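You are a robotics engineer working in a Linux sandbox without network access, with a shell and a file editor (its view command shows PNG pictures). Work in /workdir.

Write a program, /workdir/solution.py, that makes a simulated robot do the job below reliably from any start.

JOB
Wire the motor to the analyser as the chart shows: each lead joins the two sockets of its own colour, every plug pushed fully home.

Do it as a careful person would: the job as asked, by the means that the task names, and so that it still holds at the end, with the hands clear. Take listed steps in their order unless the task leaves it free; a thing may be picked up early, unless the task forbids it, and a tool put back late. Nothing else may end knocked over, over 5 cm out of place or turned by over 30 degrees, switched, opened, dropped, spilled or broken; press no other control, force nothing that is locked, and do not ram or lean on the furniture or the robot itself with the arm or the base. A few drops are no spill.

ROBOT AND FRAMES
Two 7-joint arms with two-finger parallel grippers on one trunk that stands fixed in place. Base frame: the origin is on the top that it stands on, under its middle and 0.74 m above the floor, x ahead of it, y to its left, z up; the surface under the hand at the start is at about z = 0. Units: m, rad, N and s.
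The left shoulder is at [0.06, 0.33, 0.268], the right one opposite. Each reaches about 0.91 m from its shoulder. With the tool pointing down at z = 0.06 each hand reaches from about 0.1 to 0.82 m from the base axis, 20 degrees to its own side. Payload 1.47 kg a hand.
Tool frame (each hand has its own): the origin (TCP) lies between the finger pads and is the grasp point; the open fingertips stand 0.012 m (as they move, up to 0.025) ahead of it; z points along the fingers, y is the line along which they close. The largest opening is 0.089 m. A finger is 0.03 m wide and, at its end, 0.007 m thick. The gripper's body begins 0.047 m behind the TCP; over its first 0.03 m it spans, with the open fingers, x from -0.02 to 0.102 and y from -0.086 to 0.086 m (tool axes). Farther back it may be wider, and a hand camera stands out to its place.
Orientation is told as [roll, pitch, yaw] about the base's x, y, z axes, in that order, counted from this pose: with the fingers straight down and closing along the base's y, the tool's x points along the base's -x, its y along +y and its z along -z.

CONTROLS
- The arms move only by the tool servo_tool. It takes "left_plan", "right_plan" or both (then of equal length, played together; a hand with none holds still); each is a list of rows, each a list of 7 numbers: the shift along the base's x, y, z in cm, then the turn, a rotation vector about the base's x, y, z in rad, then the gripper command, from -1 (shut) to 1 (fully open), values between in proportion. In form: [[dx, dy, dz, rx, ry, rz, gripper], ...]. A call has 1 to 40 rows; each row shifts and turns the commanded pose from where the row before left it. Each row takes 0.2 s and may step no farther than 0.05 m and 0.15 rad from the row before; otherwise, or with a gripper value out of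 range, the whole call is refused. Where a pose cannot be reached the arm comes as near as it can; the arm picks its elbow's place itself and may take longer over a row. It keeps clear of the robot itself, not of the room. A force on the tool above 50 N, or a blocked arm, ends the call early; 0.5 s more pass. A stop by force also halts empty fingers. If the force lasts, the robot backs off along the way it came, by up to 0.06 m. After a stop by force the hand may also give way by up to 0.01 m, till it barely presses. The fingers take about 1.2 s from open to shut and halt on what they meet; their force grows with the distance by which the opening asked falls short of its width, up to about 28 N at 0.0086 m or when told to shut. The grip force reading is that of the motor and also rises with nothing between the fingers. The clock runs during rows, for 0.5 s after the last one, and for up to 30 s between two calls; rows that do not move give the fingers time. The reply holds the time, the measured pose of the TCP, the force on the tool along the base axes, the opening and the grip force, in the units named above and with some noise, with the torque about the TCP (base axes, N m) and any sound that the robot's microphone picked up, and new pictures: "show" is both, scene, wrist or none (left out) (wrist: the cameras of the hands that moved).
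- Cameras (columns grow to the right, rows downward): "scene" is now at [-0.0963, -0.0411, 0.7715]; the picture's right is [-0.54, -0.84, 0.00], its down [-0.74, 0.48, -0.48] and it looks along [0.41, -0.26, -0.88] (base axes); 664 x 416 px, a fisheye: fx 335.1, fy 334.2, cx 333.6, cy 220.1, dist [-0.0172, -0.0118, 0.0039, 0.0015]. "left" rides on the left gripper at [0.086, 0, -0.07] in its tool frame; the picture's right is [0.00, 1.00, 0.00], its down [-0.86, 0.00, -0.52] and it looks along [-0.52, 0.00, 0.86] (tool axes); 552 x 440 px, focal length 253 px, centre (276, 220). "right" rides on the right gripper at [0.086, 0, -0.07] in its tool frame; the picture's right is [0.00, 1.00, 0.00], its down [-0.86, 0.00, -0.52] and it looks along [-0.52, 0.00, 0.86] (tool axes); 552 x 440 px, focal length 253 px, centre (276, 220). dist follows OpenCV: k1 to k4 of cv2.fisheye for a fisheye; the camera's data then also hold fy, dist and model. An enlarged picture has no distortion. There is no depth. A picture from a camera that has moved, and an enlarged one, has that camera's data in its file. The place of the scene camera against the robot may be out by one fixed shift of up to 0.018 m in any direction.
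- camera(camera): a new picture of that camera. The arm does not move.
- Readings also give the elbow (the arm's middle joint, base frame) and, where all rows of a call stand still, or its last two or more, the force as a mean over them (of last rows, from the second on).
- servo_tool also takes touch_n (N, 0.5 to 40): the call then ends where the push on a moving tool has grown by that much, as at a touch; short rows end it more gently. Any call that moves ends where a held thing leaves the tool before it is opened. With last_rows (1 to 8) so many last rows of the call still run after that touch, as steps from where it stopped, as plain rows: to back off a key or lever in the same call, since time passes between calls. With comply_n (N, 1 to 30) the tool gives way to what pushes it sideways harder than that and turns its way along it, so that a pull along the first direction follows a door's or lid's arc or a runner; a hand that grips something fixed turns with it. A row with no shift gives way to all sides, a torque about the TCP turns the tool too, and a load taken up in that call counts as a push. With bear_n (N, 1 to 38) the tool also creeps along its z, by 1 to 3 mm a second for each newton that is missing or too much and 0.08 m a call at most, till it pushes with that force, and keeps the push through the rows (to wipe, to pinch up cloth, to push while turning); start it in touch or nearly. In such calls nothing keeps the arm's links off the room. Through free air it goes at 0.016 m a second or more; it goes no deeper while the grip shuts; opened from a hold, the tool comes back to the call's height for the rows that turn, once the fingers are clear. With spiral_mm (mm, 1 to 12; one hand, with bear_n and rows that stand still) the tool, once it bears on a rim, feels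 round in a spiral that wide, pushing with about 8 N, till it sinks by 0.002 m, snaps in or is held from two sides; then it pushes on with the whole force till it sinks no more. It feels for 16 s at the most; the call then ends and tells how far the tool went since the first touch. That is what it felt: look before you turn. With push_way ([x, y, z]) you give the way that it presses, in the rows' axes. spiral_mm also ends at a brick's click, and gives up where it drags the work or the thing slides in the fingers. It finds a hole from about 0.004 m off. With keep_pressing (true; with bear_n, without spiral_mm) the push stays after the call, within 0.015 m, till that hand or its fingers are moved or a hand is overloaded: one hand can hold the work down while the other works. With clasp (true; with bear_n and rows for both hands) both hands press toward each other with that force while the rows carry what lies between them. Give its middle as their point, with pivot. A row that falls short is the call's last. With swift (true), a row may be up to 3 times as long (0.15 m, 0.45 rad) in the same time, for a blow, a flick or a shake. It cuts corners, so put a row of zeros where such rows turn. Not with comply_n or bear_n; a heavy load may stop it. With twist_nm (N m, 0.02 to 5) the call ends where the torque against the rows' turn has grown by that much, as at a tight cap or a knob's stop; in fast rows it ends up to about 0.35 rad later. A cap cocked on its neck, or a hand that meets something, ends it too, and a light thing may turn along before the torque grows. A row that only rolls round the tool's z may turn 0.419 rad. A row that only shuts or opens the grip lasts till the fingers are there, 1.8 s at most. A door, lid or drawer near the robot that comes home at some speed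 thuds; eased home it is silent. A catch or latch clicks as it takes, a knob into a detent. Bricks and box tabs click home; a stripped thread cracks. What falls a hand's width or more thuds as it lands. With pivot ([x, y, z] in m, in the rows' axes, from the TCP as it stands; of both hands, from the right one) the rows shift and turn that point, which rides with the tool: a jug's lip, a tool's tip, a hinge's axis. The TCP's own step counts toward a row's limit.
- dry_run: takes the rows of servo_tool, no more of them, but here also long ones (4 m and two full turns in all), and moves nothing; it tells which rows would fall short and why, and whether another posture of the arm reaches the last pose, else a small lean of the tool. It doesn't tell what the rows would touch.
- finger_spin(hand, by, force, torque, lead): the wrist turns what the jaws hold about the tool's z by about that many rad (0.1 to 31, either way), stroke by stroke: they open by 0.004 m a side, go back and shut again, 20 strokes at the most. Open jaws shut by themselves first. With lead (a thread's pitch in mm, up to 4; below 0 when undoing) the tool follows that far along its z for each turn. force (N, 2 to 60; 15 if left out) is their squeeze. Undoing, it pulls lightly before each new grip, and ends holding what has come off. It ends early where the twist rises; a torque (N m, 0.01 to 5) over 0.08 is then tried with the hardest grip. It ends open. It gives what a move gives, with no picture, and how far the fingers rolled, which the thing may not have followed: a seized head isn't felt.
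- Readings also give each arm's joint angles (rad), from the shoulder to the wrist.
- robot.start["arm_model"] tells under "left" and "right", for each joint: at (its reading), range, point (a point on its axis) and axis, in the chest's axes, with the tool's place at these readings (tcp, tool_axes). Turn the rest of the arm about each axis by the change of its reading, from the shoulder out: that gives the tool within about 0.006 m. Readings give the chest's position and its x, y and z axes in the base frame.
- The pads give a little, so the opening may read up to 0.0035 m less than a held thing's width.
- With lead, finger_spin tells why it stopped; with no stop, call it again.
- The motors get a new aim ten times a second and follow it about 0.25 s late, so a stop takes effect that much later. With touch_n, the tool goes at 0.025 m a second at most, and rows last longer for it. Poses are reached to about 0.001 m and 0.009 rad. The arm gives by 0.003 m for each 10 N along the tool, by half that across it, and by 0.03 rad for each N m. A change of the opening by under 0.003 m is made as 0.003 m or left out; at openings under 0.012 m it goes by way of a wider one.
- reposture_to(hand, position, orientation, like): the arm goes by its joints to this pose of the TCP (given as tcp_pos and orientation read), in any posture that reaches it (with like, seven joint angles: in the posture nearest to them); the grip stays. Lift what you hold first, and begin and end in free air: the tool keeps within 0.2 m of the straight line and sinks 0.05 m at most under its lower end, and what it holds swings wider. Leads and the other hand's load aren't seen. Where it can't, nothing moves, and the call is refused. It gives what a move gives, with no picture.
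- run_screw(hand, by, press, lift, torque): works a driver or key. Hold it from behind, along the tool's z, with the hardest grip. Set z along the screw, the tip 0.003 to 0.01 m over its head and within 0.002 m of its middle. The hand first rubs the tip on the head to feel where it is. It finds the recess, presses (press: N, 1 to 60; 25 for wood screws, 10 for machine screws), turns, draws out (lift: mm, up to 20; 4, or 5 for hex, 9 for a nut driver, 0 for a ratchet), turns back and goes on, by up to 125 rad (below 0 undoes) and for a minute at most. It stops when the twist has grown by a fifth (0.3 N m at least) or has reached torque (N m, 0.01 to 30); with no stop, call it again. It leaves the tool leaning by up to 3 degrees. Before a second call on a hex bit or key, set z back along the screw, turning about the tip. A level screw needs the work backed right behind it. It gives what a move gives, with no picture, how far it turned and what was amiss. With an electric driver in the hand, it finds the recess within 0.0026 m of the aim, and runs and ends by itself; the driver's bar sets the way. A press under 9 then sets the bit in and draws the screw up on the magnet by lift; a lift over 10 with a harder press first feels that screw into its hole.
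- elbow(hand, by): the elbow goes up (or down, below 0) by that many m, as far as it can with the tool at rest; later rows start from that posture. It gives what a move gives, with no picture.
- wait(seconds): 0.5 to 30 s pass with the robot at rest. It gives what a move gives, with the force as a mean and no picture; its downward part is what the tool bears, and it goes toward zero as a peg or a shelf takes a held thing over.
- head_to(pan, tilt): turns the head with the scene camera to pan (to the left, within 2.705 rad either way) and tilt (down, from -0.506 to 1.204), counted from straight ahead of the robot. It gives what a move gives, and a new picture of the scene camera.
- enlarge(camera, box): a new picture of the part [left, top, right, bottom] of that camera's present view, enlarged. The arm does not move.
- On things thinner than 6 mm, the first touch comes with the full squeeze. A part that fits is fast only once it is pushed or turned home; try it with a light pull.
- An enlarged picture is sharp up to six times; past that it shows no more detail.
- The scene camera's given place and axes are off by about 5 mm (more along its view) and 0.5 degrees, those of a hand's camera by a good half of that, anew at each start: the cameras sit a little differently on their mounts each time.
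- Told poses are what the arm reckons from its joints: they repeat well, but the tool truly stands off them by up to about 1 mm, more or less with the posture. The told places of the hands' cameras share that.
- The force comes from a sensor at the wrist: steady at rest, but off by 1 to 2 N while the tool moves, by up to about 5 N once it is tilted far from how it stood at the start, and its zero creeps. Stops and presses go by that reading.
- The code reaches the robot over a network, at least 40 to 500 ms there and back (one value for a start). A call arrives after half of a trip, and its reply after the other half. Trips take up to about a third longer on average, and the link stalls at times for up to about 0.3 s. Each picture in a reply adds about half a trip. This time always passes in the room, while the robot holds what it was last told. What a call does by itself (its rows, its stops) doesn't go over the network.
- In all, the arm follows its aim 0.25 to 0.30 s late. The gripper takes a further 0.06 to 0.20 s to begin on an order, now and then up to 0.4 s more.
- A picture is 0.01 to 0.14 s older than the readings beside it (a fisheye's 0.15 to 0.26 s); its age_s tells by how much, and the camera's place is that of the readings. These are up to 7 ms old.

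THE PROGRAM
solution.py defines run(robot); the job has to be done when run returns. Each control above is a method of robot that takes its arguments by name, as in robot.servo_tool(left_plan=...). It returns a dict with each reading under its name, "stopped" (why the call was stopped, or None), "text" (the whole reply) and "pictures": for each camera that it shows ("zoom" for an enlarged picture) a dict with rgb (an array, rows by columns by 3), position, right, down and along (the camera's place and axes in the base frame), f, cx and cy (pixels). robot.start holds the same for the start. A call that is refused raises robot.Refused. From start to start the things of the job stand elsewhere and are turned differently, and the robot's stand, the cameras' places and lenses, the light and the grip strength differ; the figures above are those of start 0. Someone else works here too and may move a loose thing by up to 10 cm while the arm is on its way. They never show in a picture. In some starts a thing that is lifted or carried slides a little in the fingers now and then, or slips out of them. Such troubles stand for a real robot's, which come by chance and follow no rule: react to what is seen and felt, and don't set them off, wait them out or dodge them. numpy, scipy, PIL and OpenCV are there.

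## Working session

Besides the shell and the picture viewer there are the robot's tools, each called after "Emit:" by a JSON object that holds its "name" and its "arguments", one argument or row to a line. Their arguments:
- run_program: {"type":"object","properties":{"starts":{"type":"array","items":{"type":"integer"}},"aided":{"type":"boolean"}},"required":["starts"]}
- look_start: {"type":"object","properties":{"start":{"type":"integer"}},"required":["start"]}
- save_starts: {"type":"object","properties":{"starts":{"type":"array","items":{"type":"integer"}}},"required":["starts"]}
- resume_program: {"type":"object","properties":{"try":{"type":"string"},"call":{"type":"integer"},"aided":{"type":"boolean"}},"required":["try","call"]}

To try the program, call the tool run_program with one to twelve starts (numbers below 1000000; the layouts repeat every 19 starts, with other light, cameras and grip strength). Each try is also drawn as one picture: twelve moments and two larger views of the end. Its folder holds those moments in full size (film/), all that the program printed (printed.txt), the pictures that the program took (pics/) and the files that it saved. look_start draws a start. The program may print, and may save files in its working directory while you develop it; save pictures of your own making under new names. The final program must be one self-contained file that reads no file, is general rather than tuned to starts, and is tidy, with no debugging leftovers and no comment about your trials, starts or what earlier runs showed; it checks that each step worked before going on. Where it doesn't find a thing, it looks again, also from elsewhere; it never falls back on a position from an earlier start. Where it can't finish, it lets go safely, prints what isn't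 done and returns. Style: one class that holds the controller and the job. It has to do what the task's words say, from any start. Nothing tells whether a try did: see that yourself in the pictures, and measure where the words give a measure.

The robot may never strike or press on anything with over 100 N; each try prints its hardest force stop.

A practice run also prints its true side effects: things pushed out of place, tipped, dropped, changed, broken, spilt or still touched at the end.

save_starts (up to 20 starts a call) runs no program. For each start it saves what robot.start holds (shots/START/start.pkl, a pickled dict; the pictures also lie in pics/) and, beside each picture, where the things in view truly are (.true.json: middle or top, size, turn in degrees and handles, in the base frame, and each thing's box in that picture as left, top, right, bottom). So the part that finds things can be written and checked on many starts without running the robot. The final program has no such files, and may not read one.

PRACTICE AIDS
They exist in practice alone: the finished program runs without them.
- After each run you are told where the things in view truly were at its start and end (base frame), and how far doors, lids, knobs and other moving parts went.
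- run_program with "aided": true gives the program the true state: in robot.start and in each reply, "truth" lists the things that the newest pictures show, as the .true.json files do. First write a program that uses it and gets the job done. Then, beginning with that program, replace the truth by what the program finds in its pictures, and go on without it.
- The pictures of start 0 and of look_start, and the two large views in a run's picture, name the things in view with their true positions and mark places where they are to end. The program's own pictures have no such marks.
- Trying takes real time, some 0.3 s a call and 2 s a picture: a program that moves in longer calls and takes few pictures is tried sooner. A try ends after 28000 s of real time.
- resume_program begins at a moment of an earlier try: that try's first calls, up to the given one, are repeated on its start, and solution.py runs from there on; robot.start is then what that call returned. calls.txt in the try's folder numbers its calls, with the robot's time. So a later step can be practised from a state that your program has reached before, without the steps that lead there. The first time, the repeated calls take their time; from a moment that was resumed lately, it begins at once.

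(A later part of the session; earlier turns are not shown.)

```bash
cd /workdir; cat dev/parts/70_job.py dev/parts/50_find.py dev/parts/16_plugs.py; cat dev/devrun.py dev/data.py
```

```text
    # ------------------------------------------------------------------ the job

    def take_stock(self):
        """Checks the rig's place and finds the loose plugs in an overview."""
        views = self.overview()
        self.bench = self.see("scene")
        rig, share = self.fit_rig(views, self.rig)
        if share < 0.3:
            rig, share = self.fit_rig(views, self.find_rig(self.bench), ROUGH)
        if np.linalg.norm(rig[0] - self.rig[0]) > 0.003:
            self.rig = rig[0] * (1, 1, 0), about(2, heading(rig[1][:, 0]))
        for lead in LEADS:
            wanted = len(self.open_sockets(lead))
            found = [(share, pose, view) for view in views if wanted
                     for share, pose in self.loose_plugs([view], lead, np.array([0.25, 0, 0]), (0.32, 0.52), wanted)]
            found = distinct(sorted(found, key=lambda f: -f[0]), lambda f: f[1])[:wanted]
            self.loose[lead], self.shown_by[lead] = [f[1] for f in found], [f[2] for f in found]

    def next_lead(self):
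        """The lead to go on with: one that is half done, else one that lies on top. Setbacks put it off."""
        waiting = [lead for lead in LEADS if self.open_sockets(lead) and self.setbacks[lead] < MOST_SETBACKS]
        return min(waiting, default=None,
                   key=lambda lead: (self.setbacks[lead] // 3, len(self.open_sockets(lead)), self.is_covered(lead)))

    def wire(self, lead):
        """Puts one more plug of a lead into its socket, or at least into a better place."""
        view = self.inspect(lead)
        plan = self.plan(lead)
        hand = plan.hand
        self.tried.append((lead, plan.slant, plan.plug[0]))
        self.travel(hand, plan.start)
        plug = self.spot([self.zoom(hand, plan.plug[0], 0.2), view], lead, plan.plug)
        if plug is None or np.linalg.norm(plug[0] - plan.plug[0]) > 0.012:
            raise RuntimeError("the %s plug is not where it was seen" % lead)
        grip = self.fetch(hand, lead, plug, plan.slant)
        if plan.let_go:
            self.lay_down(hand, grip, plan.stage, [])
            self.setbacks[lead] += 1
            return
        if plan.stage:
            self.lay_down(hand, grip, plan.stage, [self.grip_for(lead, plan.stage, SLANTS[0]).tool])
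            self.loose[lead] = [other for other in self.loose[lead] if other is not plan.plug]
            grip = self.change_grip(hand, lead, grip)
        room, best = self.onward(hand, self.joints(hand)[None], self.pose(hand), grip, plan)
        if room[0] < -0.004:
            raise RuntimeError("no way to the socket")
        way, seat = best
        self.carry(hand, grip, way)
        idle = self.enter(hand, grip, plan.socket, seat)
        self.trail = None
        self.push_home(hand, grip, plan.socket, seat, idle)
        self.plugged.append(plan.socket)

    def put_back(self, hand):
        """Lays a plug that is being carried back where it was taken."""
        trail, self.trail = self.trail, None
        if trail and self.width(hand) > 0.01:
            passed = np.argmin([np.linalg.norm(p - self.pose(hand)[0]) for p, _ in trail])
            if not self.glide(hand, *trail[passed:0:-1], raised(trail[0], 0.01), pace=0.02, touch=12):
                self.glide(hand, trail[0], pace=0.002, touch=6)

    def let_go(self, hand):
        self.set_opening(hand, max(self.width(hand) + 0.008, 0.02))

    def attempt(self, step, *arguments):
        """Runs a step and tells whether it worked."""
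        try:
            step(*arguments)
        except self.troubles as trouble:
            print("setback:", trouble)
            return False
        return True

    def clear_hands(self):
        for hand in HANDS:
            if self.opening[hand] == 0:
                self.attempt(self.put_back, hand)
                self.attempt(self.let_go, hand)
            self.attempt(self.withdraw, hand)

    def run(self):
        if any(self.attempt(self.survey) for _ in range(3)):
            while any(self.attempt(self.take_stock) for _ in range(3)) and self.next_lead():
                lead = self.next_lead()
                self.setbacks[lead] += not self.attempt(self.wire, lead)
                self.clear_hands()
        for hand in HANDS:
            self.attempt(self.park, hand)
        for lead in LEADS:
            for socket in self.open_sockets(lead):
                print("not done: the %s plug in the %s" % socket)


def run(robot):
    Wiring(robot).run()

    # ------------------------------------------------------------------ finding plugs

    def paint_map(self, view, lead):
        """A picture of the lead's paint, of pin metal and of thick spots of the paint, without what is known."""
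        origin, axes = self.rig
        known = [box_corners(*b) for b in self.room[:len(POST_BOXES)] + self.room[-1:]]
        known += [origin + corners @ axes.T for corners, _ in rig_parts()]
        known += [box_corners(*box(*RIG_BOXES[-1], *self.rig))] + [box_corners(*b) for b in self.standing_plugs()]
        if view["camera"] in HANDS:
            known += [view["tcp"] + hull @ view["mount"].T for hull in finger_hulls(view["width"])]
        own = paint(view["image"], lead)
        metal = paint(view["image"], "silver" if lead == "black" else "gold") * (1 - own * (lead == "black"))
        for corners in known:
            if ((corners - view["position"]) @ view["axes"][:, 2] > 0.01).all():
                cv2.fillConvexPoly(own, cv2.convexHull(project(view, corners).clip(-2e4, 2e4).astype(np.int32)), 0)
        pixel = max(view["position"][2], 0.1) / max(-view["axes"][2, 2], 0.7) / view["f"]
        near, wide = (cv2.GaussianBlur(own, (0, 0), blur / pixel) for blur in (0.0035, 0.012))
        return view, cv2.GaussianBlur(np.dstack([own, metal, near - 0.7 * wide]), (0, 0), 0.0005 / pixel)

    def guesses(self, views, lead, middle, half, heights):
        """Rough poses of loose plugs round a point, best first."""
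        maps = [self.paint_map(view, lead) for view in views]
        plan = level_grid(middle * (1, 1, 0), half, 0.003)
        grid = np.stack([plan + z * UP for z in heights])
        thick = np.min([np.nan_to_num(sample(view, grid, colours)[..., 2]) for view, colours in maps], 0)
        cells = np.argwhere(thick > 0.3)
        spots, rank = grid[tuple(cells.T)], thick[tuple(cells.T)]
        tilts = (0, 0.33) if len(heights) == 1 else np.arange(-0.6, 1.3, 0.3)
        ways = np.array([(np.cos(yaw) * np.cos(tilt), np.sin(yaw) * np.cos(tilt), -np.sin(tilt))
                         for yaw in np.arange(0, 2 * np.pi, 0.17) for tilt in tilts])
        rng = np.random.default_rng(0)
        free = (1, 1, len(heights) > 1)
        found = []
        while len(spots) and len(found) < 16:
            spot = spots[rank.argmax()]
            others = np.linalg.norm(spots - spot, axis=1) > 0.014
            spots, rank = spots[others], rank[others]
            first = ways[likeness(maps, lead, np.tile(spot, (len(ways), 1)), ways).argmax()]
            for way in (first, first * (-1, -1, 1)):
                place = spot
                for wobble in (1, 0.5, 0.25):
                    places = place + np.r_[[(0, 0, 0)], rng.normal(0, 0.004 * wobble, (150, 3))] * free
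                    tried = unit(way + np.r_[[(0, 0, 0)], rng.normal(0, 0.25 * wobble, (150, 3))] * free)
                    score = likeness(maps, lead, places, tried)
                    place, way = places[score.argmax()], tried[score.argmax()]
                found.append((score.max(), (place + 0.012 * way, plug_axes(way))))
        return [pose for score, pose in sorted(found, key=lambda f: -f[0]) if score > 0.55]

    def measure(self, views, lead, pose, lying):
        """Fits a plug to the edges in views; older views may be off a little. Gives its pose and the share seen."""
        parts = plug_parts(lead)

        def place(x):
            p, R = nudged(pose, x)
            return (np.r_[p[:2], rest_height(parts, R) + x[6]] if lying else p), R

        def arrange(x):
            p, R = place(x)
            return [(view, parts, (p + shift, R)) for view, shift in zip(views, np.r_[0, 0, 0, x[7:]].reshape(-1, 3))]

        spread = [0.01, 0.01, 0.01, 0.2, 0.2, 0.25 if lead == "black" else 0.1, 0.0003]
        for view in views[1:]:
            spread += [0.001 if view["camera"] in HANDS else 0.003] * 3
        x, shares = fit(arrange, spread)
        return place(x), shares

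    def loose_plugs(self, views, lead, middle, half, most=2):
        """The loose plugs of a lead round a point as (share of the outline seen, pose), best first."""
        found = []
        searches = [(views[:1], [0.0065])] + [(views[:2], np.arange(0.007, 0.15, 0.004))] * (len(views) > 1)
        for used, heights in searches:
            for p, R in self.guesses(used, lead, middle, half, heights)[:2 * most + 2]:
                if any(share > 0.6 and np.linalg.norm(p - pose[0]) < 0.026 for share, pose in found):
                    continue
                for roll in (0, np.pi / 2) if lead == "black" else (0,):
                    pose, shares = self.measure(used, lead, (p, R @ about(2, roll)), len(used) == 1)
                    found.append((np.mean(shares), pose))
                    if found[-1][0] > 0.6:
                        break
            if sum(share > 0.6 for share, _ in found) >= most:
                break
        return distinct(sorted((f for f in found if f[0] > 0.3), key=lambda f: -f[0]), lambda f: f[1])[:most]

    def spot(self, views, lead, guess):
        """The pose of a plug that was seen near a guess, from a close view and an older one; or None."""
        pose, shares = self.measure(views, lead, guess, False)
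        if shares[0] < 0.5 or min(shares) < 0.3:
            found = [pose for _, pose in self.loose_plugs(views, lead, guess[0], (0.06, 0.06))]
            if not found:
                return None
            pose = min(found, key=lambda pose: np.linalg.norm(pose[0] - guess[0]))
        return self.measure(views, lead, pose, True)[0] if is_lying(lead, pose) else pose

    def close_views(self, target, size, count):
        """Up to `count` views of a place, each from another side."""
        views = []
        for hand in nearest_hands(target):
            for yaw in np.pi * np.array([1, 0.5, -0.5, 0.75, -0.75, 0]):
                if len(views) < count and self.look_from(hand, target, yaw):
                    views.append(self.zoom(hand, target, size))
            self.park(hand)
        return views

    def inspect(self, lead):
        """Measures a lead's loose plugs from close by, and searches round the rig if there are none. Gives the view."""
        guesses = self.loose[lead]
        if guesses:
            places = np.array([p for p, _ in guesses])
            for view in self.close_views(places.mean(0), 0.2 + np.ptp(places, axis=0).max(), 1):
                spotted = [self.spot([view, old], lead, guess) for guess, old in zip(guesses, self.shown_by[lead])]
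                self.loose[lead] = distinct([pose for pose in spotted if pose])
                if self.loose[lead]:
                    return view
        for offset in np.roll(HIDING_PLACES, self.setbacks[lead], 0):
            target = self.rig[0] + self.rig[1] @ offset
            views = self.close_views(target, 0.35, 2)
            found = self.loose_plugs(views, lead, target, (0.16, 0.16), len(self.open_sockets(lead))) if views else []
            self.loose[lead] = [pose for share, pose in found if share > 0.45]
            if self.loose[lead]:
                return views[0]
        raise RuntimeError("no loose %s plug is seen" % lead)

    def is_covered(self, lead):
        """Whether the overview shows a lead in pieces, as when another one lies on it."""
        views = self.shown_by[lead]
        if len(views) < 2:
            return True
        pieces = cv2.connectedComponents(np.uint8(paint(views[0]["image"], lead) > 0.3))[1]
        bodies = project(views[0], np.array([p - 0.005 * R[:, 2] for p, R in self.loose[lead]]))
        columns, rows = bodies.astype(int).clip(0, np.array(pieces.shape[::-1]) - 1).T
        first, second = pieces[rows, columns]
        return first != second or first == 0

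def plug_axes(direction, roll=0.0):
    """Axes of a plug whose pin points that way: x upward, y level but for the roll."""
    across = unit(np.cross(direction, UP + 1e-6))
    return np.column_stack([np.cross(across, direction), across, direction]) @ about(2, roll)


def pitch_of(axes):
    """The angle between the fingers and the pin of a plug whose axes are given in the tool's."""
    return np.arctan2(axes[0, 2], axes[2, 2])


def rest_height(parts, axes):
    return -min((corners @ axes[2]).min() for corners, _ in parts)


def is_lying(lead, plug):
    return plug[0][2] - rest_height(plug_parts(lead), plug[1]) < 0.005


def distinct(finds, pose_of=lambda find: find):
    """The finds without those that repeat the plug of an earlier one."""
    bodies = [p - 0.012 * R[:, 2] for p, R in map(pose_of, finds)]
    return [find for k, find in enumerate(finds) if all(np.linalg.norm(bodies[k] - b) > 0.011 for b in bodies[:k])]


def swung(plug, angle):
    """A plug turned about the vertical through the rear of its body."""
    pivot = plug[0] - 0.018 * plug[1][:, 2]
    return pivot + about(2, angle) @ (plug[0] - pivot), about(2, angle) @ plug[1]


def finger_hulls(width):
    """Convex parts of the gripper that its own camera sees, in tool axes."""
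    hulls = [[(x, y, z) for x in (-0.04, 0.036) for y in (-0.06, 0.06) for z in (-0.06, -0.04)]]
    for side in (-1, 1):
        inner = width / 2 - 0.001
        finger = [(inner, -0.02), (inner, 0.026), (inner + 0.01, 0.026), (inner + 0.017, 0.02), (inner + 0.02, -0.03)]
        links = [(inner, -0.012), (inner + 0.02, -0.012), (0.088, -0.05), (0.01, -0.05)]
        hulls += [[(x, side * y, z) for x in (-0.017, 0.017) for y, z in part] for part in (finger, links)]
    return [np.array(hull) for hull in hulls]


def box_corners(centre, axes, half):
    return centre + np.array([(x, y, z) for x in (-1, 1) for y in (-1, 1) for z in (-1, 1)]) * half @ axes.T


def likeness(maps, lead, middles, directions):
    """How well plugs with these body middles and pin directions agree with the paint maps of views."""
    half = 0.0085 if lead == "black" else 0.0065
    pin = 0.004 if lead == "black" else 0.0
    inside = [(s, t * half) for s in (-0.009, -0.003, 0.003, 0.009) for t in (-0.65, 0, 0.65)]
    inside += [(-0.015, -0.002), (-0.015, 0.002), (-0.019, 0), (-0.023, 0), (-0.028, 0)]
    outside = [(s, t * (half + 0.003)) for s in (-0.009, 0, 0.009) for t in (-1, 1)]
    outside += [(s, t) for s in (-0.019, 0.017, 0.021) for t in (-0.006, 0.006)] + [(0.031, 0), (0.035, 0)]
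    metal = [(s, t * pin) for s in (0.016, 0.019) for t in (-1, 1)]
    s, t = np.array(inside + outside + metal).T
    a, b = len(inside), len(inside) + len(outside)
    score = 0
    for view, colours in maps:
        side = unit(np.cross(directions, middles - view["position"]))
        points = middles[:, None] + s[:, None] * directions[:, None] + t[:, None] * side[:, None]
        seen = np.nan_to_num(sample(view, points, colours))
        score = score + seen[:, :a, 0].mean(1) - seen[:, a:b, 0].mean(1) + 0.25 * seen[:, b:, 1].mean(1)
    return score / len(maps)

"Wraps the job with logging; never part of the final program."
import sys,pickle,time,os,glob,traceback,json
import job
from job import *
np.set_printoptions(precision=4,suppress=True,linewidth=200)
LOG=[]
def print(*a,**k):
    import builtins
    if not LOG: LOG.append(open('log.txt','w'))
    builtins.print(*a,file=LOG[0],flush=True)
job.print=lambda *a:None
class Proxy:
    def __init__(s,r,n=0): s.r=r; s.n=n; s.start=r.start; s.Refused=r.Refused; s.truth=None; s.known={}
    def __getattr__(s,k):
        f=getattr(s.r,k)
        def g(**a):
            s.n+=1; o=f(**a)
            if o.get('truth'): s.truth=o['truth']
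            if o.get('stopped') and 'as much as' not in o['stopped']: print('   #%d stop: %s'%(s.n,o['stopped'][:110]))
            h=[l for l in o['text'].split('\n') if 'heard' in l]
            if h: print('   #%d %s'%(s.n,h))
            return o
        return g
def ps(pose):
    p,R=pose; return '[%.4f %.4f %.4f] h%.0f t%.1f r%.0f'%(*p,np.degrees(heading(R[:,2])),np.degrees(-np.arcsin(R[2,2])),np.degrees(heading(plug_axes(R[:,2]).T@R[:,0])))
def hs(h): return '[%.1f %.1f %.1f] b%.1f'%(*(h[0]@h[1]*1000),np.degrees(np.arctan2(h[1][0,2],h[1][2,2])))
class Dev(Wiring):
    def say(s,*a): print('#%d t%.0f'%(s.robot.n,s.now['t']),*a,flush=True)
    def true(s,lead,pose):
        T=[t for t in (s.robot.truth or []) if 'plug' in t['name'] and t['name'].startswith(lead.replace('black','sensor'))]
        if not T: return ''
        c=pose[0]-pose[1][:,2]*(0.0125 if lead=='black' else 0.01); t=min(T,key=lambda t:np.linalg.norm(c-t['centre']))
        return '| err %s true yaw%.0f tilt%.0f'%(((c-t['centre'])*1000).round(1),t['yaw']+90,90-t['tilt'])
    def as_view(s,camera,picture):
        v=super().as_view(camera,picture); v['n']=getattr(s.robot,'n',0)
        pickle.dump(dict({k:x for k,x in v.items() if k not in('image','rgb')},truth=s.robot.truth),open('v%04d.pkl'%v['n'],'wb')); return v
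    def dump(s,tag):
        st={k:v for k,v in s.__dict__.items() if k not in('robot','now','bench','shown_by','last_view','troubles')}
        st['last_view']={k:dict(v,image=np.zeros(v['image'].shape,np.uint8),rgb=None) for k,v in s.last_view.items()}
        pickle.dump((st,{k:v for k,v in s.now.items() if k!='pictures'}),open('s%04d.pkl'%s.robot.n,'wb')); s.say('==',tag)
    def calibrate(s,h): super().calibrate(h); s.say('cal',h,s.mount_error[h],s.rig[0])
    def attempt(s,step,*a):
        def f(*a):
            try: step(*a)
            except s.troubles as e:
                s.say('FAIL',type(e).__name__[:3],e,[f.name+':%d'%f.lineno for f in traceback.extract_tb(e.__traceback__) if 'job.py' in f.filename]); s.see('scene'); raise
        return super().attempt(f,*a)
    def take_stock(s,*a):
        s.now=s.robot.wait(seconds=0.5); s.dump('')
        t=time.process_time(); r=super().take_stock(*a); s.say('stock',' '.join('%s%d%s'%(k[:3],len(v),'c'*bool(len(v)==2 and s.is_covered(k))) for k,v in s.loose.items()),'%.1fs'%(time.process_time()-t))
        if s.robot.n>=LIMIT[0] or len(s.plugged)>=LIMIT[1] or sum(s.setbacks.values())>LIMIT[2]: raise KeyboardInterrupt
    def plan(s,lead):
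        t=time.process_time()
        for p in s.loose[lead]: s.say('  seen',lead,ps(p),s.true(lead,p))
        r=super().plan(lead)
        s.say('plan',r.socket,ps(r.plug),(r.hand,round(np.degrees(r.slant)),round(r.room*1000),r.stage and ps(r.stage),'LETGO'*r.let_go),'%.1fs'%(time.process_time()-t)); return r
    def measure(s,*a,**k): r=super().measure(*a,**k); s.sh=np.round(r[1],2); return r
    def spot(s,views,lead,*a): r=super().spot(views,lead,*a); s.say('spot',r and ps(r),s.sh,r and s.true(lead,r)); return r
    def track(s,hand,lead,*a): r=super().track(hand,lead,*a); s.say('track',ps(r),s.sh,s.true(lead,r)); return r
    def shut_on(s,hand,lead,plug,r): super().shut_on(hand,lead,plug,r); s.say('gripped w%.4f'%r.width,hs(r.held),s.pose(hand)[0])
    def change_grip(s,hand,lead,g):
        s.say('laid',s.pose(hand)[0]); g=super().change_grip(hand,lead,g); s.say('regripped',hs(g.held),s.true(lead,joined(s.pose(hand),g.held))); return g
    def carry(s,hand,grip,way): r=super().carry(hand,grip,way); s.see('scene'); s.say('carried w%.4f'%s.width(hand),s.force(hand)); return r
    def look_at_socket(s,hand,grip,socket,rig,**a):
        r=super().look_at_socket(hand,grip,socket,rig,**a); P=joined(s.pose(hand),grip.held); tip=P[0]+PIN[socket[0]]*P[1][:,2]
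        s.say('look',hs(grip.held),s.true(socket[0],P)[1:],'rig',((r[0][0]-s.rig[0])*1000).round(1),'tip',((tip-s.socket_pose(socket,r[0])[0])@r[0][1]*1000).round(1),np.round(SH[-2]+SH[-1],2)); return r
    def press(s,hand,idle,most):
        s.plog=[]; r=super().press(hand,idle,most); z0=s.plog[0][0]
        s.say('  press',most,r,'z0 %.1f'%z0,' '.join('%.1f:%.0f,%.0f,%.0f'%(z-z0,*(f-idle)) for z,f in s.plog)); s.plog=None; return r
    plog=None
    def play(s,hand,rows,**o):
        r=super().play(hand,rows,**o)
        if s.plog is not None: s.plog.append((s.pose(hand)[0][2]*1000,s.force(hand)))
        if r and o.get('touch_n',0) >0: s.say('  touch',o['touch_n'],s.pose(hand)[0],s.force(hand))
        return r
    def push_home(s,hand,grip,socket,seat,idle):
        s.look_at_socket(hand,SimpleNamespace(held=grip.held),socket,s.rig) if 0 else s.zoom(hand,seat[0]+0.02*UP,0.12)
        s.say('entered',s.true(socket[0],seat)); r=super().push_home(hand,grip,socket,seat,idle); s.zoom(hand,seat[0]+0.02*UP,0.12); s.say('IN',socket,s.true(socket[0],seat)); return r
SH=[]
_fit=job.fit
def fit2(*a,**k): r=_fit(*a,**k); SH.append([float(x) for x in r[1]]); del SH[:-3]; return r
job.fit=fit2
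LIMIT=[10**6,9,6]
def go(robot,resume=None,plugs=9,setbacks=6):
    LIMIT[1:]=plugs,setbacks
    if resume:
        st,now=pickle.load(open(glob.glob('/workdir/runs/%s*/s%04d.pkl'%resume)[0],'rb'))
        w=Dev.__new__(Dev); w.__dict__.update(st); w.robot=Proxy(robot,resume[1]); w.now=now; w.survey=lambda:None; w.shown_by={}; w.bench=None; w.troubles=(RuntimeError,ValueError,cv2.error,robot.Refused)
        w.dump=lambda tag,d=w.dump:(w.__dict__.pop('survey',0),w.__dict__.pop('dump',0),d(tag))
    else: w=Dev(Proxy(robot))
    try: w.run()
    except KeyboardInterrupt:
        pass
    w.say('end',len(w.plugged),w.setbacks)
import sys,pickle,json,time,types,glob,os; sys.path[:0]=['/workdir/dev','/workdir']
from job import *
import job
from mont import mont
np.set_printoptions(precision=4,suppress=True,linewidth=200)
def W(s=0): return Wiring(types.SimpleNamespace(Refused=KeyError,start=pickle.load(open(f'/workdir/shots/{s%19}/start.pkl','rb'))))
def truth(s): return json.load(open(f'/workdir/shots/{s%19}/pics/000_scene.true.json'))['things']
def load(f,cam='scene'):
    p=json.load(open(f[:-4]+'.json')); p={k:(np.array(v) if isinstance(v,list) else v) for k,v in p.items()}
    p['rgb']=cv2.imread(f)[...,::-1].copy()
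    v=dict(p,camera=cam,axes=np.column_stack([p['right'],p['down'],p['along']]),image=np.float32(p['rgb'])/255,mount=np.eye(3))
    if cam!='scene':
        c,s=np.cos(0.5435),np.sin(0.5435)
        v['mount']=v['axes']@np.array([[0,1,0],[-c,0,-s],[-s,0,c]]); v['tcp']=v['position']-v['mount']@CAMERA_PLACE; v['width']=0.03
    return v
def thaw(v): return dict(v,image=levelled(v['rgb']))
def draw(view,items,scale=1,crop=None,reach=None):
    im=cv2.resize(view['rgb'][...,::-1],None,fx=scale,fy=scale,interpolation=cv2.INTER_CUBIC); allp=[]
    for parts,pose in items:
        pts,n,k=outline(view,parts,pose); uv=project(view,pts@pose[1].T+pose[0])*scale; allp.append(uv)
        for u in uv:
            if np.abs(u).max()<1e4: cv2.circle(im,(int(u[0]),int(u[1])),1,(255,0,255),-1)
        if reach:
            _,_,f,st,_=edges(view,parts,pose,reach)
            for u,a in zip(f*scale,st):
                if a>0.3: cv2.circle(im,(int(u[0]),int(u[1])),1,(255,255,0),-1)
    if crop:
        c=np.vstack(allp).mean(0); im=cv2.getRectSubPix(im,(crop,crop),(float(c[0]),float(c[1])))
    return im
def why(w,hand,q,floor=0.0):
    "name of the tightest constraint for one posture"
    b=w.balls(hand,q); mv=BALL_LINK>=2; c=b[mv]; r=(BALL_RADIUS+BALL_MARGIN)[mv]; L=BALL_LINK[mv]; out={}
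    names=['post']*3+['wall']*(len(w.room)-4)+['chart']+['rig']*3+['plug']*9
    for n,bx in zip(names,w.obstacles()):
        g=box_gap(c,[bx])-r; out['%s%d'%(n,L[g.argmin()])]=min(g.min(),out.get('%s%d'%(n,L[g.argmin()]),1))
    o=HANDS[hand=='left']; ob=w.balls(o,w.joints(o)); out['arm']=(np.linalg.norm(c[:,None]-ob,axis=-1)-BALL_RADIUS-0.02-r[:,None]).min()
    g=c[:,2]-r; out['table%d'%L[g.argmin()]]=g.min()
    i,j=SELF_PAIRS; out['self']=(np.linalg.norm(b[i]-b[j],axis=-1)-BALL_RADIUS[i]-BALL_RADIUS[j]-0.01).min()
    lo,hi=w.limits[hand].T; e=np.minimum(q-lo,hi-q); out['q%d'%(e.argmin()+1)]=0.15*(e.min()-0.04)
    k=min(out,key=out.get); return k,out[k]
def whyway(w,hand,q,poses):
    worst=(why(w,hand,q),0); S=steps(poses,0.035,0.2)
    for n,(p,R) in enumerate(S):
        a=w.follow(hand,q,p,R); c=why(w,hand,a); sm=0.2*(0.55-np.abs(a-q).max()); q=a
        if sm<c[1]: c=('jump',sm)
        if c[1]<worst[0][1]: worst=(c,(n+1)/len(S))
        if c[1]<-0.03: break
    return '%s:%.0f@%.1f'%(worst[0][0],worst[0][1]*1000,worst[1])
def rundir(run): return sorted(glob.glob('/workdir/runs/%s*'%run))[0]
def picfile(run,n):
    d=rundir(run); calls=[int(l.split()[0]) for l in open(d+'/calls.txt') if l.split()[3] in('head_to','camera','enlarge')]
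    fs=[f for f in sorted(glob.glob(d+'/pics/*.png'),key=lambda f:int(os.path.basename(f).split('_')[0])) if '/000_' not in f]
    return dict(zip(calls[::-1],fs[::-1]))[n]
def V(run,n):
    v=pickle.load(open('%s/v%04d.pkl'%(rundir(run),n),'rb')); v['rgb']=cv2.imread(picfile(run,n))[...,::-1].copy(); return thaw(v)
def S(run,n):
    st,now=pickle.load(open('%s/s%04d.pkl'%(rundir(run),n),'rb')); w=Wiring.__new__(Wiring); w.__dict__.update(st); w.now=now; w.bench=None; return w
```

View /workdir/start0/pics/000_scene.png

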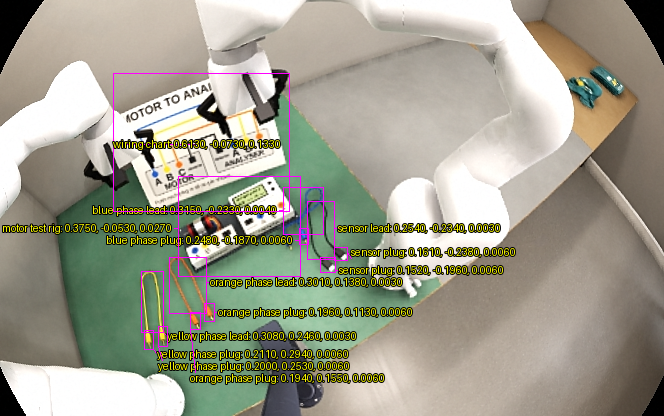

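```bash
cd /workdir; ls runs | tail -20; cat lg.sh show.py sc.py ca.py; cat dev/parts/45_survey.py; cat tmp/t12.py
```

```text
013_start21
013_start22
013_start23
014_start20
014_start21
014_start22
014_start26
015_start26
016_start13
017_start13
018_start13
019_start13
020_start13
021_start13
022_start0
022_start1
022_start13
023_start38
023_start39
023_start51
#!/bin/sh
# lg.sh RUN [pattern] [width] [from] [to]
d=$(ls -d runs/$1 runs/$1* 2>/dev/null | head -1); f=$d/log.txt; [ -f $f ] || f=$d/printed.txt
awk -v a=${4:-0} -v b=${5:-99999} '{n=$1; sub("#","",n)} n+0>=a && n+0<=b' $f | grep -E "${2:-FAIL|IN |end|stop|plan}" | sed -E "s/  +/ /g; s/true //; s/0\.([0-9]{3})[0-9]/.\1/g; s/ t[0-9]+ / /; s/'//g; s/, None, \)/)/; s/FAIL Run/FAIL/; s/:[0-9]+(,|\])/\1/g" | cut -c1-${3:-150}
import sys; sys.path.insert(0,'/workdir/dev')
from data import *
ims=[]
for n in sys.argv[4:]:
    run=sys.argv[1]
    if ':' in n: run,n=n.split(':')
    im=cv2.imread(picfile(run,int(n))); k=float(sys.argv[3]); im=cv2.resize(im,None,fx=k,fy=k,interpolation=cv2.INTER_AREA); cv2.putText(im,n,(3,14),0,0.5,(255,0,255),2); ims.append(im)
mont(ims,'/workdir/tmp/m.png',int(sys.argv[2]),1)
# sc.py RUN cols scale from to : crops of the whole-scene pictures
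import sys; sys.path.insert(0,'/workdir/dev')
from data import *
run=sys.argv[1]; d=rundir(run); ims=[]; k=float(sys.argv[3])
if len(sys.argv)==6 and int(sys.argv[5])-int(sys.argv[4])>12: N=[int(l.split()[0]) for l in open(d+'/calls.txt') if l.split()[3]=='camera' and int(sys.argv[4])<=int(l.split()[0])<=int(sys.argv[5])]
else: N=list(map(int,sys.argv[4:]))
for n in N:
    im=cv2.imread(picfile(run,n))[50:320,180:500]; im=cv2.resize(im,None,fx=k,fy=k,interpolation=cv2.INTER_CUBIC); cv2.putText(im,str(n),(3,14),0,0.5,(255,0,255),2); ims.append(im)
mont(ims,'/workdir/tmp/m.png',int(sys.argv[2]),1)
# ca.py cols RUN... : the scene pictures after each carry
import sys; sys.path.insert(0,'/workdir/dev')
from data import *
ims=[]
for run in sys.argv[2:]:
    d=rundir(run); f=d+'/log.txt' if os.path.exists(d+'/log.txt') else d+'/printed.txt'
    L=open(f).read().split('\n')
    for k,l in enumerate(L):
        if ' carried ' in l and not any(' laid ' in m for m in L[k:k+3]):
            n=int(l.split()[0][1:]); im=cv2.imread(picfile(run,n))[60:300,220:460]; im=cv2.resize(im,None,fx=1.25,fy=1.25,interpolation=cv2.INTER_CUBIC); cv2.putText(im,run[-2:]+':%d'%n,(3,14),0,0.5,(255,0,255),2); ims.append(im)
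mont(ims,'/workdir/tmp/m.png',int(sys.argv[1]),1)

    # ------------------------------------------------------------------ the bench

    def find_room(self, view):
        """Takes the table's left and far edges for walls, and finds the chart's foot."""
        grid = level_grid((0.4, 0.05, 0), (0.6, 0.75), 0.004)
        green = paint(sample(view, grid), "green")
        top = cv2.morphologyEx(np.uint8(green > 0.5), cv2.MORPH_OPEN, np.ones((5, 5)))
        _, labels, stats, _ = cv2.connectedComponentsWithStats(top)
        points = grid[(labels > 0) & (stats[labels, cv2.CC_STAT_AREA] > 0.1 * top.sum())][:, :2]
        yaw = np.radians((cv2.minAreaRect(points.astype(np.float32))[2] + 45) % 90 - 45)
        axes = about(2, yaw)
        low, high = np.percentile(points @ axes[:2, :2], (0.3, 99.7), axis=0)
        self.table = box((*low, -1), (*high, 1), axes=axes)
        self.room = [box(*corners) for corners in POST_BOXES]
        self.room += [box((high[0], -2, -1), (3, 2, 2), axes=axes), box((-2, high[1], -1), (2, 3, 2), axes=axes)]
        w = CHART_HALF
        foot = stencil(0.004, (-0.02, 0.016, -w - 0.025, w + 0.025, -1), (0, 0.016, -w, w, 1))
        score, yaws = search(paint(sample(view, grid), "white") - green, foot, np.radians(np.arange(-40, 41, 2)))
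        cell = np.unravel_index(score.argmax(), score.shape)
        if score[cell] < 0.9:
            raise RuntimeError("the chart is not seen")
        board = about(2, yaws[cell]) @ about(1, CHART_LEAN)
        self.room.append(box((0, -w, 0), (0.1, w, CHART_LENGTH), grid[cell], board))

    def find_rig(self, view):
        """Finds the rig anew by its white blocks and coloured rings."""
        grid = level_grid((0.32, 0, FACE), (0.3, 0.42), 0.003)
        colours = sample(view, grid)
        blocks = stencil(0.003, (-0.07, 0.07, -0.155, 0.155, -1),
                         (-0.06, -0.02, 0.014, 0.142, 1), (-0.06, 0.058, -0.142, -0.012, 1))
        rings = stencil(0.003, (ROW - 0.016, ROW + 0.016, -0.14, 0.14, -1),
                        *((ROW - 0.007, ROW + 0.007, y - 0.007, y + 0.007, 1) for y in sum(ROUND_SOCKETS.values(), ())))
        best = -np.inf
        for yaw in np.radians(np.arange(-45, 46, 2.5)):
            score = search(paint(colours, "white"), blocks, [yaw])[0] + search(paint(colours, "vivid"), rings, [yaw])[0]
            if score.max() > best:
                best, pose = score.max(), (grid[np.unravel_index(score.argmax(), score.shape)] - FACE * UP, about(2, yaw))
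        if best < 0.6:
            raise RuntimeError("the rig is not seen")
        return pose

    def fit_rig(self, views, rig, reaches=NEAR):
        """The rig's pose fitted to views, and the best share of its marks that a view shows in place."""
        parts = rig_parts()
        x, shares = fit(lambda x: [(view, parts, nudged(rig, x)) for view in views],
                        [0.005, 0.005, 0.001, 0.002, 0.002, 0.02], reaches)
        return nudged(rig, x), max(shares)

    def calibrate(self, hand):
        """Finds how a hand's camera sits on its mount, from views of the rig from two sides."""
        origin, axes = self.rig
        views = []
        for turn in (0, np.pi, np.pi / 2, -np.pi / 2):
            row, yaw = origin + axes @ (ROW, 0, FACE), heading(axes[:, 0]) + turn
            if len(views) < 2 and (self.look_from(hand, row, yaw, 0.27) or self.look_from(hand, row, yaw, 0.33)):
                views.append(self.zoom(hand, origin + FACE * UP, 0.45))
        self.park(hand)
        if not views:
            raise RuntimeError("the %s hand gets no view of the rig" % hand)
        found = [self.find_rig(view) for view in views]
        rig, parts = (np.mean([p for p, _ in found], 0), found[0][1]), rig_parts()

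        def arrange(x):
            p, R = nudged(rig, np.r_[x[:2], 0, 0, 0, x[2]])
            return [(corrected(view, x[3:9]), parts, (p + slack, R)) for view, slack in zip(views, x[9:].reshape(-1, 3))]

        x, shares = fit(arrange, [0.01, 0.01, 0.05] + [0.003] * 3 + [0.005] * 3 + [0.0005] * 3 * len(views), ROUGH)
        if min(shares) < 0.3:
            raise RuntimeError("the %s hand's views of the rig disagree" % hand)
        self.mount_error[hand] += x[3:9]
        self.rig = nudged(rig, np.r_[x[:2], 0, 0, 0, x[2]])

    def overview(self, x=0.24):
        """Enlarged views of the left and the right half of the bench."""
        for hand in HANDS:
            self.park(hand)
        return [self.zoom("scene", np.array([x, y, 0]), 0.5) for y in (0.21, -0.21)]

    def survey(self):
        """Clears the view, finds the bench, sets the cameras right and reads the sockets' colours."""
        side = max((self.balls("left", self.joints("left"))[:, 1] + BALL_RADIUS).max(), 0.47) + 0.025
        self.room = self.room[:len(POST_BOXES)] + [box((-2, side, -1), (2, 3, 2))]
        for hand in HANDS:
            self.park(hand)
        self.now = self.robot.head_to(pan=0, tilt=1.15)
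        whole = self.see("scene")
        self.find_room(whole)
        self.rig = self.find_rig(whole)
        for hand in HANDS:
            self.calibrate(hand)
        whole, halves, parts = self.see("scene"), self.overview(), rig_parts()
        offset = np.r_[self.rig[0] - self.find_rig(whole)[0], 0, 0, 0]
        x, shares = fit(lambda x: [(corrected(view, offset + x), parts, self.rig) for view in halves],
                        [0.01] * 3 + [0.009] * 3, ROUGH)
        if np.linalg.norm(offset) > 0.04 or max(shares) < 0.3:
            raise RuntimeError("the rig has moved")
        self.mount_error["scene"] += offset + x
        self.find_room(corrected(whole, offset + x))
        self.read_sockets([corrected(view, offset + x) for view in halves])

    def read_sockets(self, views):
        origin, axes = self.rig
        for block, places in ROUND_SOCKETS.items():
            rings = np.array([solid((FACE, (ROW, y) + 0.0065 * circle(16))) for y in places]) @ axes.T + origin
            seen = {lead: sum(paint(sample(view, rings), lead).mean(1) for view in views) for lead in PHASES}
            order = max(permutations(PHASES), key=lambda order: sum(seen[lead][k] for k, lead in enumerate(order)))
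            if sum(seen[lead][k] > 0.2 for k, lead in enumerate(order)) < 2:
                raise RuntimeError("the sockets' colours are not seen")
            self.sockets.update({(lead, block): y for lead, y in zip(order, places)})
            self.sockets["black", block] = FLAT_SOCKETS[block]
exec(open('tmp/t5.py').read().split("if __name__")[0])
def P(p,h,t=0): return np.array(p),plug_axes(np.array([np.cos(h)*np.cos(t),np.sin(h)*np.cos(t),-np.sin(t)]))
def reason(w,lead,plug,slants=STEEP):
    out=[]
    for sl in slants:
        g=w.grip_for(lead,plug,sl)
        if not g: out.append('nogrip'); continue
        best=None
        for h in HANDS:
            Q=w.postures(h,*g.tool,step=0.12)
            if not len(Q): continue
            st,sp=w.trace(h,Q,[g.tool,*w.approach(g.tool)]); fa=w.free_air(h,st); m=np.minimum(sp,fa); k=m.argmax()
            if best is None or m[k]>best[0]: best=(m[k],h[0]+':'+(whyway(w,h,Q[k],[g.tool,*w.approach(g.tool)]) if sp[k]<=fa[k] else 'air%.0f'%(fa[k]*1000)))
        out.append(best[1] if best else 'noik')
    return out
def world(s):
    w=setup(s); w.bench=dict(position=np.array([0.3,0,2.]),axes=np.diag([1.,-1,-1]),f=10,cx=50,cy=50,image=np.tile(np.float32([.2,.5,.3]),(100,100,1))); w.table=box((-0.1,-0.40,-1),(0.7,0.53,1)); return w
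if __name__=='__main__':
  for s in map(int,sys.argv[1:]):
    w=world(s); out=[]; t=time.time()
    for lead in LEADS:
        try:
            r=w.plan(lead); o=' %s%s%s%.0f/%.0f'%('io'[r.plug is not w.tasks(lead)[0].plug],r.hand[0],'L' if r.let_go else 'S' if r.stage else 'D',np.degrees(r.slant),r.room*1000)
        except RuntimeError: o=' ---%s'%[(p[0][:2].round(2),reason(w,lead,p)) for p in w.loose[lead]]
        out.append(lead[:3]+o)
    print(s,' | '.join(out),'%.0fs'%(time.time()-t),flush=True)
```

```bash
cd /workdir; for s in 38 39 51; do echo "--- $s"; ./lg.sh 023_start$s 'FAIL|IN |end|stop|plan|pop' 135; done
```

```text
--- 38
#24 plan (blue, analyser) [.243 -.144 .006] h170 t-0.4 r3 (left, 90, 10, [.190 -.130 .006] h-90 t-0.0 r-0, ) 0.7s
#39 FAIL the fingers have not shut on the blue plug [wire, change_grip, shut_on]
#51 plan (black, analyser) [.138 -.198 .007] h-170 t-2.2 r-2 (right, 43, 6) 0.2s
#57 FAIL the arms way is not free [wire, fetch, settle, glide]
#67 plan (black, analyser) [.138 -.199 .007] h-170 t-2.5 r-2 (right, 35, 2) 0.2s
#115 IN (black, analyser) | err [ 0. -0.6 -0.5] yaw-1 tilt86
#124 plan (black, motor) [.149 -.194 .005] h-139 t9.4 r-0 (right, 28, 11) 0.1s
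#127 FAIL the arms way is not free [wire, fetch, glide]
#136 plan (black, motor) [.149 -.194 .005] h-139 t9.1 r-1 (right, 70, 10, [.130 -.160 .006] h-135 t-0.0 r-0, ) 0.2s
#158 FAIL the black plug does not stay in its place [wire, change_grip]
#169 plan (blue, analyser) [.180 -.142 .007] h-113 t1.8 r-20 (right, 35, 11) 0.0s
#268 IN (blue, analyser) | err [-1.6 -0.6 -1. ] yaw-29 tilt88
 #269 [heard: pop]
#277 plan (blue, motor) [.379 -.250 .006] h104 t-0.1 r2 (right, 35, 12) 0.1s
#331 IN (blue, motor) | err [-1.1 0.4 0. ] yaw-15 tilt89
#340 plan (orange, motor) [.185 .113 .007] h-178 t-2.6 r-1 (right, 90, 10, [.130 .110 .006] h-158 t-0.0 r-0, ) 0.4s
#421 IN (orange, motor) | err [-1.2 0.4 -1. ] yaw-2 tilt89
#430 plan (orange, analyser) [.235 .071 .007] h121 t-1.3 r-1 (right, 90, 10, [.160 .110 .006] h112 t-0.0 r-0, ) 0.3s
#454 FAIL the orange plug does not stay in its place [wire, change_grip]
#468 plan (orange, analyser) [.183 .067 .007] h137 t-1.1 r-2 (left, 43, 7) 0.1s
#516 IN (orange, analyser) | err [-1.7 -0.5 0. ] yaw-71 tilt90
#526 plan (yellow, motor) [.190 .256 .006] h165 t-0.4 r0 (left, 28, 4) 0.2s
#539 FAIL the yellow plug is not seen in the fingers [wire, enter, look_at_socket, look_in_hand]
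#552 FAIL the yellow plug cannot be reached [wire, plan]
#557 end 5 {black: 3, blue: 1, orange: 1, yellow: 2}
--- 39
#24 plan (black, analyser) [.191 -.339 .006] h168 t-0.1 r-1 (right, 35, 11) 0.1s
#115 IN (black, analyser) | err [ 0.5 2. -0.5] yaw1 tilt88
#124 plan (black, motor) [.190 -.308 .006] h-132 t6.9 r-2 (right, 35, 8) 0.1s
#166 IN (black, motor) | err [ 1.7 2.5 -0.5] yaw1 tilt85
#175 plan (blue, analyser) [.183 -.222 .006] h-178 t2.5 r-5 (right, 43, 2) 0.3s
#214 IN (blue, analyser) | err [ 0.8 1. -0. ] yaw-31 tilt89
#223 plan (blue, motor) [.162 -.261 .006] h-166 t9.5 r3 (right, 35, 11) 0.1s
#268 IN (blue, motor) | err [ 0.7 3. -0. ] yaw17 tilt90
#278 plan (yellow, motor) [.123 .122 .006] h-147 t-0.4 r-2 (left, 35, 11) 0.1s
#358 FAIL the yellow plug does not go home [wire, push_home]
#368 plan (orange, motor) [.189 .176 .007] h171 t-2.4 r0 (left, 43, 7) 0.3s
#407 IN (orange, motor) | err [ 0.4 2. -0. ] yaw0 tilt89
#416 plan (orange, analyser) [.184 .217 .007] h145 t-1.5 r-1 (right, 43, 9) 0.8s
#460 IN (orange, analyser) | err [ 0.5 2. -1. ] yaw-61 tilt89
#469 plan (yellow, motor) [.250 .051 .011] h158 t53.4 r-5 (left, 35, 5) 0.5s
#471 FAIL no room for the fingers at the yellow plug [wire, fetch]
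#480 plan (yellow, motor) [.249 .045 .012] h163 t58.4 r-3 (left, 43, 4) 0.5s
#493 FAIL the fingers do not get beside the yellow plug [wire, fetch, settle]
#503 plan (yellow, motor) [.248 .052 .011] h159 t49.2 r-1 (right, 70, 11, [.160 .020 .006] h112 t-0.0 r-0, ) 0.6s
#516 FAIL the fingers do not get beside the yellow plug [wire, fetch, settle]
#526 plan (yellow, motor) [.232 .050 .045] h153 t54.7 r-3 (left, 35, 8) 0.1s
#528 FAIL the yellow plug is not where it was seen [wire]
#537 plan (yellow, motor) [.252 .029 .100] h-162 t58.6 r12 (left, 35, 8) 0.1s
#539 FAIL the yellow plug is not where it was seen [wire]
#548 plan (yellow, motor) [.247 .055 .010] h158 t43.9 r11 (left, -70, 7, [.190 .140 .006] h90 t-0.0 r-0, LETGO) 5.2s
#562 FAIL the fingers do not get beside the yellow plug [wire, fetch, settle]
#570 end 6 {black: 0, blue: 0, orange: 0, yellow: 7}
--- 51
#24 plan (blue, analyser) [.145 -.191 .006] h-158 t0.7 r-5 (right, 35, 10) 0.1s
#64 IN (blue, analyser) | err [-0.5 0.5 0. ] yaw9 tilt89
#73 plan (blue, motor) [.157 -.219 .006] h-138 t13.7 r-1 (right, 35, 7) 0.1s
#77 FAIL the arms way is not free [wire, fetch, glide]
#87 plan (blue, motor) [.154 -.212 .006] h-143 t11.3 r-3 (right, 43, 11) 0.1s
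#93 FAIL the arms way is not free [wire, fetch, settle, glide]
#103 plan (blue, motor) [.153 -.206 .006] h-148 t15.8 r-3 (right, 28, 12) 0.1s
#149 IN (blue, motor) | err [-1.9 2.1 0. ] yaw188 tilt89
 #150 [heard: pop]
#158 plan (black, analyser) [.157 -.292 .006] h-150 t-0.3 r-2 (right, 35, 10) 0.1s
#242 FAIL the black plug does not find its socket [wire, enter]
#255 plan (black, analyser) [.159 -.292 .005] h-137 t16.3 r-0 (right, 43, 7) 0.1s
#275 FAIL the arms way is not free [wire, enter, glide]
#288 plan (orange, motor) [.227 .124 .007] h-171 t-1.4 r-4 (right, 90, 10, [.160 .170 .006] h-158 t-0.0 r-0, ) 0.8s
#312 FAIL the orange plug does not stay in its place [wire, change_grip]
#323 plan (yellow, motor) [.203 .232 .006] h-156 t-1.0 r-0 (left, 35, 11) 0.0s
#368 IN (yellow, motor) | err [-1.2 1.3 0. ] yaw6 tilt89
#377 plan (yellow, analyser) [.186 .252 .006] h136 t2.9 r-1 (left, 35, 10) 0.0s
#387 FAIL no way to the socket [wire]
#399 plan (yellow, analyser) [.186 .252 .006] h136 t3.0 r-1 (right, 43, 11) 0.5s
#444 IN (yellow, analyser) | err [-0.7 0.8 0. ] yaw240 tilt89
#451 FAIL Ref it found no way there; nothing moved [wire, inspect, close_views, look_from, go_to, travel]
#456 end 4 {black: 3, blue: 2, orange: 1, yellow: 1}
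```

```bash
cd /workdir; ./lg.sh 023_start39 'gripped|look|touch|press|entered|IN' 170 24 116; ./lg.sh 023_start39 'gripped|look|touch|press|entered|IN' 170 278 360
```

```text
#33 gripped w.016 [-20.9 0.0 28.1] b36.6 [ .219 -.346 .026]
#37 look [-21.1 0.0 27.3] b36.0 err [ 1.4 0.2 -0.3] yaw2 tilt87 rig [-0.7 -0.5 -1.1] tip [ 0.1 0. 17.3] [0.15 0.21 0.74 0.88]
#39 touch 4 [ .315 -.074 .080] [-0.3 -0.2 0.3]
#42 look [-21.2 0.4 27.4] b35.1 err [ 0.8 -0.4 0.3] yaw2 tilt88 rig [-1.1 -0.7 -0.6] tip [ 1.7 -0.3 3.4] [0.38 0.52 0.63 0.67]
#44 look [-21.4 0.8 28.1] b34.7 err [ 1.3 -0.6 -0.6] yaw2 tilt89 rig [-1.1 -0.9 -1. ] tip [ 1.3 -0.2 3.9] [0.39 0.52 0.67 0.77]
#45 touch 7 [ .327 -.074 .078] [-0.8 -0.1 1.4]
#51 press 10 False z0 78.5 0.0:-1,-0,4 -0.2:-1,-1,6 -0.8:-2,-2,9 -1.5:-1,-2,9 -2.2:-2,-1,12 -1.9,2,0
#54 look [-21.6 0.2 28.2] b34.4 err [ 0.7 0.1 -0.4] yaw2 tilt89 rig [-0.8 -0.6 -0.9] tip [2.6 0. 3. ] [0.46 0.63 0.63 0.59]
#55 touch 7 [ .328 -.073 .079] [-1.8 0.4 0.5]
#61 press 10 False z0 79.4 0.0:-3,-0,3 -0.5:-2,-0,4 -0.7:-3,-1,6 -1.3:-3,-2,9 -1.6:-2,-2,10 -1.0,-0,2
#64 look [-21.8 0.2 27.9] b34.4 err [ 0.9 -0.1 -0.2] yaw2 tilt87 rig [-0.7 -0.5 -0.8] tip [-0.2 -0.1 3.1] [0.41 0.54 0.69 0.73]
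#66 look [-22.0 0.5 28.2] b33.8 err [ 0.2 0. -0.2] yaw2 tilt87 rig [-1. -0.7 -0.7] tip [ 0.1 -0.8 4. ] [0.47 0.59 0.71 0.88]
#68 look [-22.2 0.4 28.7] b33.5 err [-0.5 0.3 -0.9] yaw2 tilt88 rig [-0.7 -0.8 -0.8] tip [-0.6 0.4 2.4] [0.45 0.63 0.69 0.69]
#69 touch 7 [ .327 -.073 .080] [-0.3 0.2 0.8]
#76 press 10 False z0 80.4 0.0,-1,3 -0.1,-1,6 -1.4:-0,-0,5 -1.7,-2,8 -2.9:-1,-2,9 -3.3:-0,-2,10 -3.1,2,0
#79 look [-22.3 0.5 28.9] b33.1 err [-0.5 -0.1 -1. ] yaw2 tilt88 rig [-0.8 -0.7 -0.8] tip [ 3.3 -0. 3.3] [0.48 0.64 0.65 0.6 ]
#81 look [-22.5 0.8 29.0] b33.1 err [-0.8 0.1 -0.6] yaw2 tilt89 rig [-0.8 -0.8 -0.7] tip [3.2 0.3 2.5] [0.49 0.68 0.65 0.54]
#82 touch 7 [ .331 -.073 .081] [-0.2 0. 0.6]
#87 press 10 False z0 81.0 0.0:-0,-1,3 0.0:-1,-2,6 0.0:-2,-2,9 0.0:-1,-1,13 0.3,0,1
#90 look [-22.6 0.5 28.7] b33.6 err [-0.5 -0.3 -0.8] yaw2 tilt89 rig [-0.9 -0.8 -0.8] tip [-3.3 1. 2.4] [0.38 0.52 0.69 0.72]
#92 look [-22.9 0.3 28.8] b33.5 err [-0.6 0.1 -0.4] yaw1 tilt88 rig [-0.9 -0.7 -0.9] tip [-2.5 0.3 4. ] [0.53 0.66 0.74 0.9 ]
#94 look [-23.0 0.4 29.0] b33.6 err [-1.1 -0.3 -1.5] yaw2 tilt88 rig [-0.8 -0.5 -1.1] tip [-2. -0.5 3.1] [0.44 0.59 0.72 0.87]
#95 touch 7 [ .326 -.074 .079] [-0.3 0.3 1.7]
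#101 press 10 False z0 79.3 0.0,-1,4 -0.4,0,7 -0.7,-1,8 -1.6,-0,9 -2.7:-0,-2,12 -2.5,0,0
#102 entered | err [ 0.5 1. -4.5] yaw2 tilt90
#113 press 30 True z0 82.3 0.0:-1,-1,3 0.0:-1,-1,6 0.0:-2,-2,9 -0.4:-2,-1,12 -0.8:-2,-1,15 -0.9:-2,-2,15 -4.7:-0,-0,8 -4.6,2,2
#115 IN (black, analyser) | err [ 0.5 2. -0.5] yaw1 tilt88
#287 gripped w.012 [-20.5 0.0 28.7] b36.6 [0.148 .137 0.027 ]
#291 look [-20.5 1.5 27.5] b36.4 err [-0.1 -1.3 0.4] yaw0 tilt89 rig [-0.4 -4.5 0.6] tip [-1.5 2.6 16.9] [0.07 0.16 0.46 0.66]
#293 touch 4 [.316 .050 .085] [0. 0.4 0. ]
#296 look [-20.4 1.5 27.5] b36.3 err [-0.5 -2.4 -0.1] yaw0 tilt89 rig [-1.3 -4.8 0.6] tip [ 0.6 -0.4 2.4] [0.33 0.26 0.5 0.58]
#298 look [-20.4 1.7 27.5] b36.1 err [-0.8 -1.4 -0.2] yaw-1 tilt89 rig [-1.5 -4.9 0.7] tip [-0.9 0.6 3.2] [0.3 0.24 0.52 0.62]
#300 look [-20.4 1.1 27.9] b36.1 err [-0.3 -1.7 -0.4] yaw-1 tilt89 rig [-1.5 -4.7 0.4] tip [-1. 0.1 2.2] [0.31 0.23 0.53 0.61]
#301 touch 7 [.324 .049 .081] [-0.6 1. 0.9]
#309 press 10 False z0 81.3 0.0:-1,-1,3 -0.1:-1,1,6 -2.1:-1,-1,4 -2.7:-1,1,5 -3.3:-1,-0,7 -4.1:-2,0,10 -4.3:-2,0,10 -4.2:-0,-0,0
#310 entered | err [ 0. 3. -5.] yaw-1 tilt89
#328 press 30 False z0 81.8 0.0:-0,2,3 0.0,0,5 -0.1:-1,2,8 -0.4:-0,1,10 -0.9:-1,2,12 -1.4:-1,2,15 -2.8:-1,0,14 -3.0:-1,0,15 -3.3:-2,1,18 -3.6:-2,2,21 -3.7:-2,2,24 -3.8:-2
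#342 press 30 False z0 80.4 0.0,-3,2 0.0,-2,5 0.0,-2,8 0.0,-1,11 -0.3:-1,0,16 -0.4:-1,0,17 -0.6:-0,1,19 -0.8:-1,2,25 -0.8:-2,1,28 -0.9:-3,2,30 -0.2,-4,-0
#357 press 30 False z0 81.4 0.0,-3,2 0.0,-0,6 0.0,-1,8 -0.1:-1,1,12 -0.2:-1,1,14 -0.3:-0,1,17 -1.1:-1,1,18 -1.0:-3,1,23 -1.3:-2,1,25 -1.3:-3,2,28 -1.5:-2,2,31 -0.8,-4,-0
```

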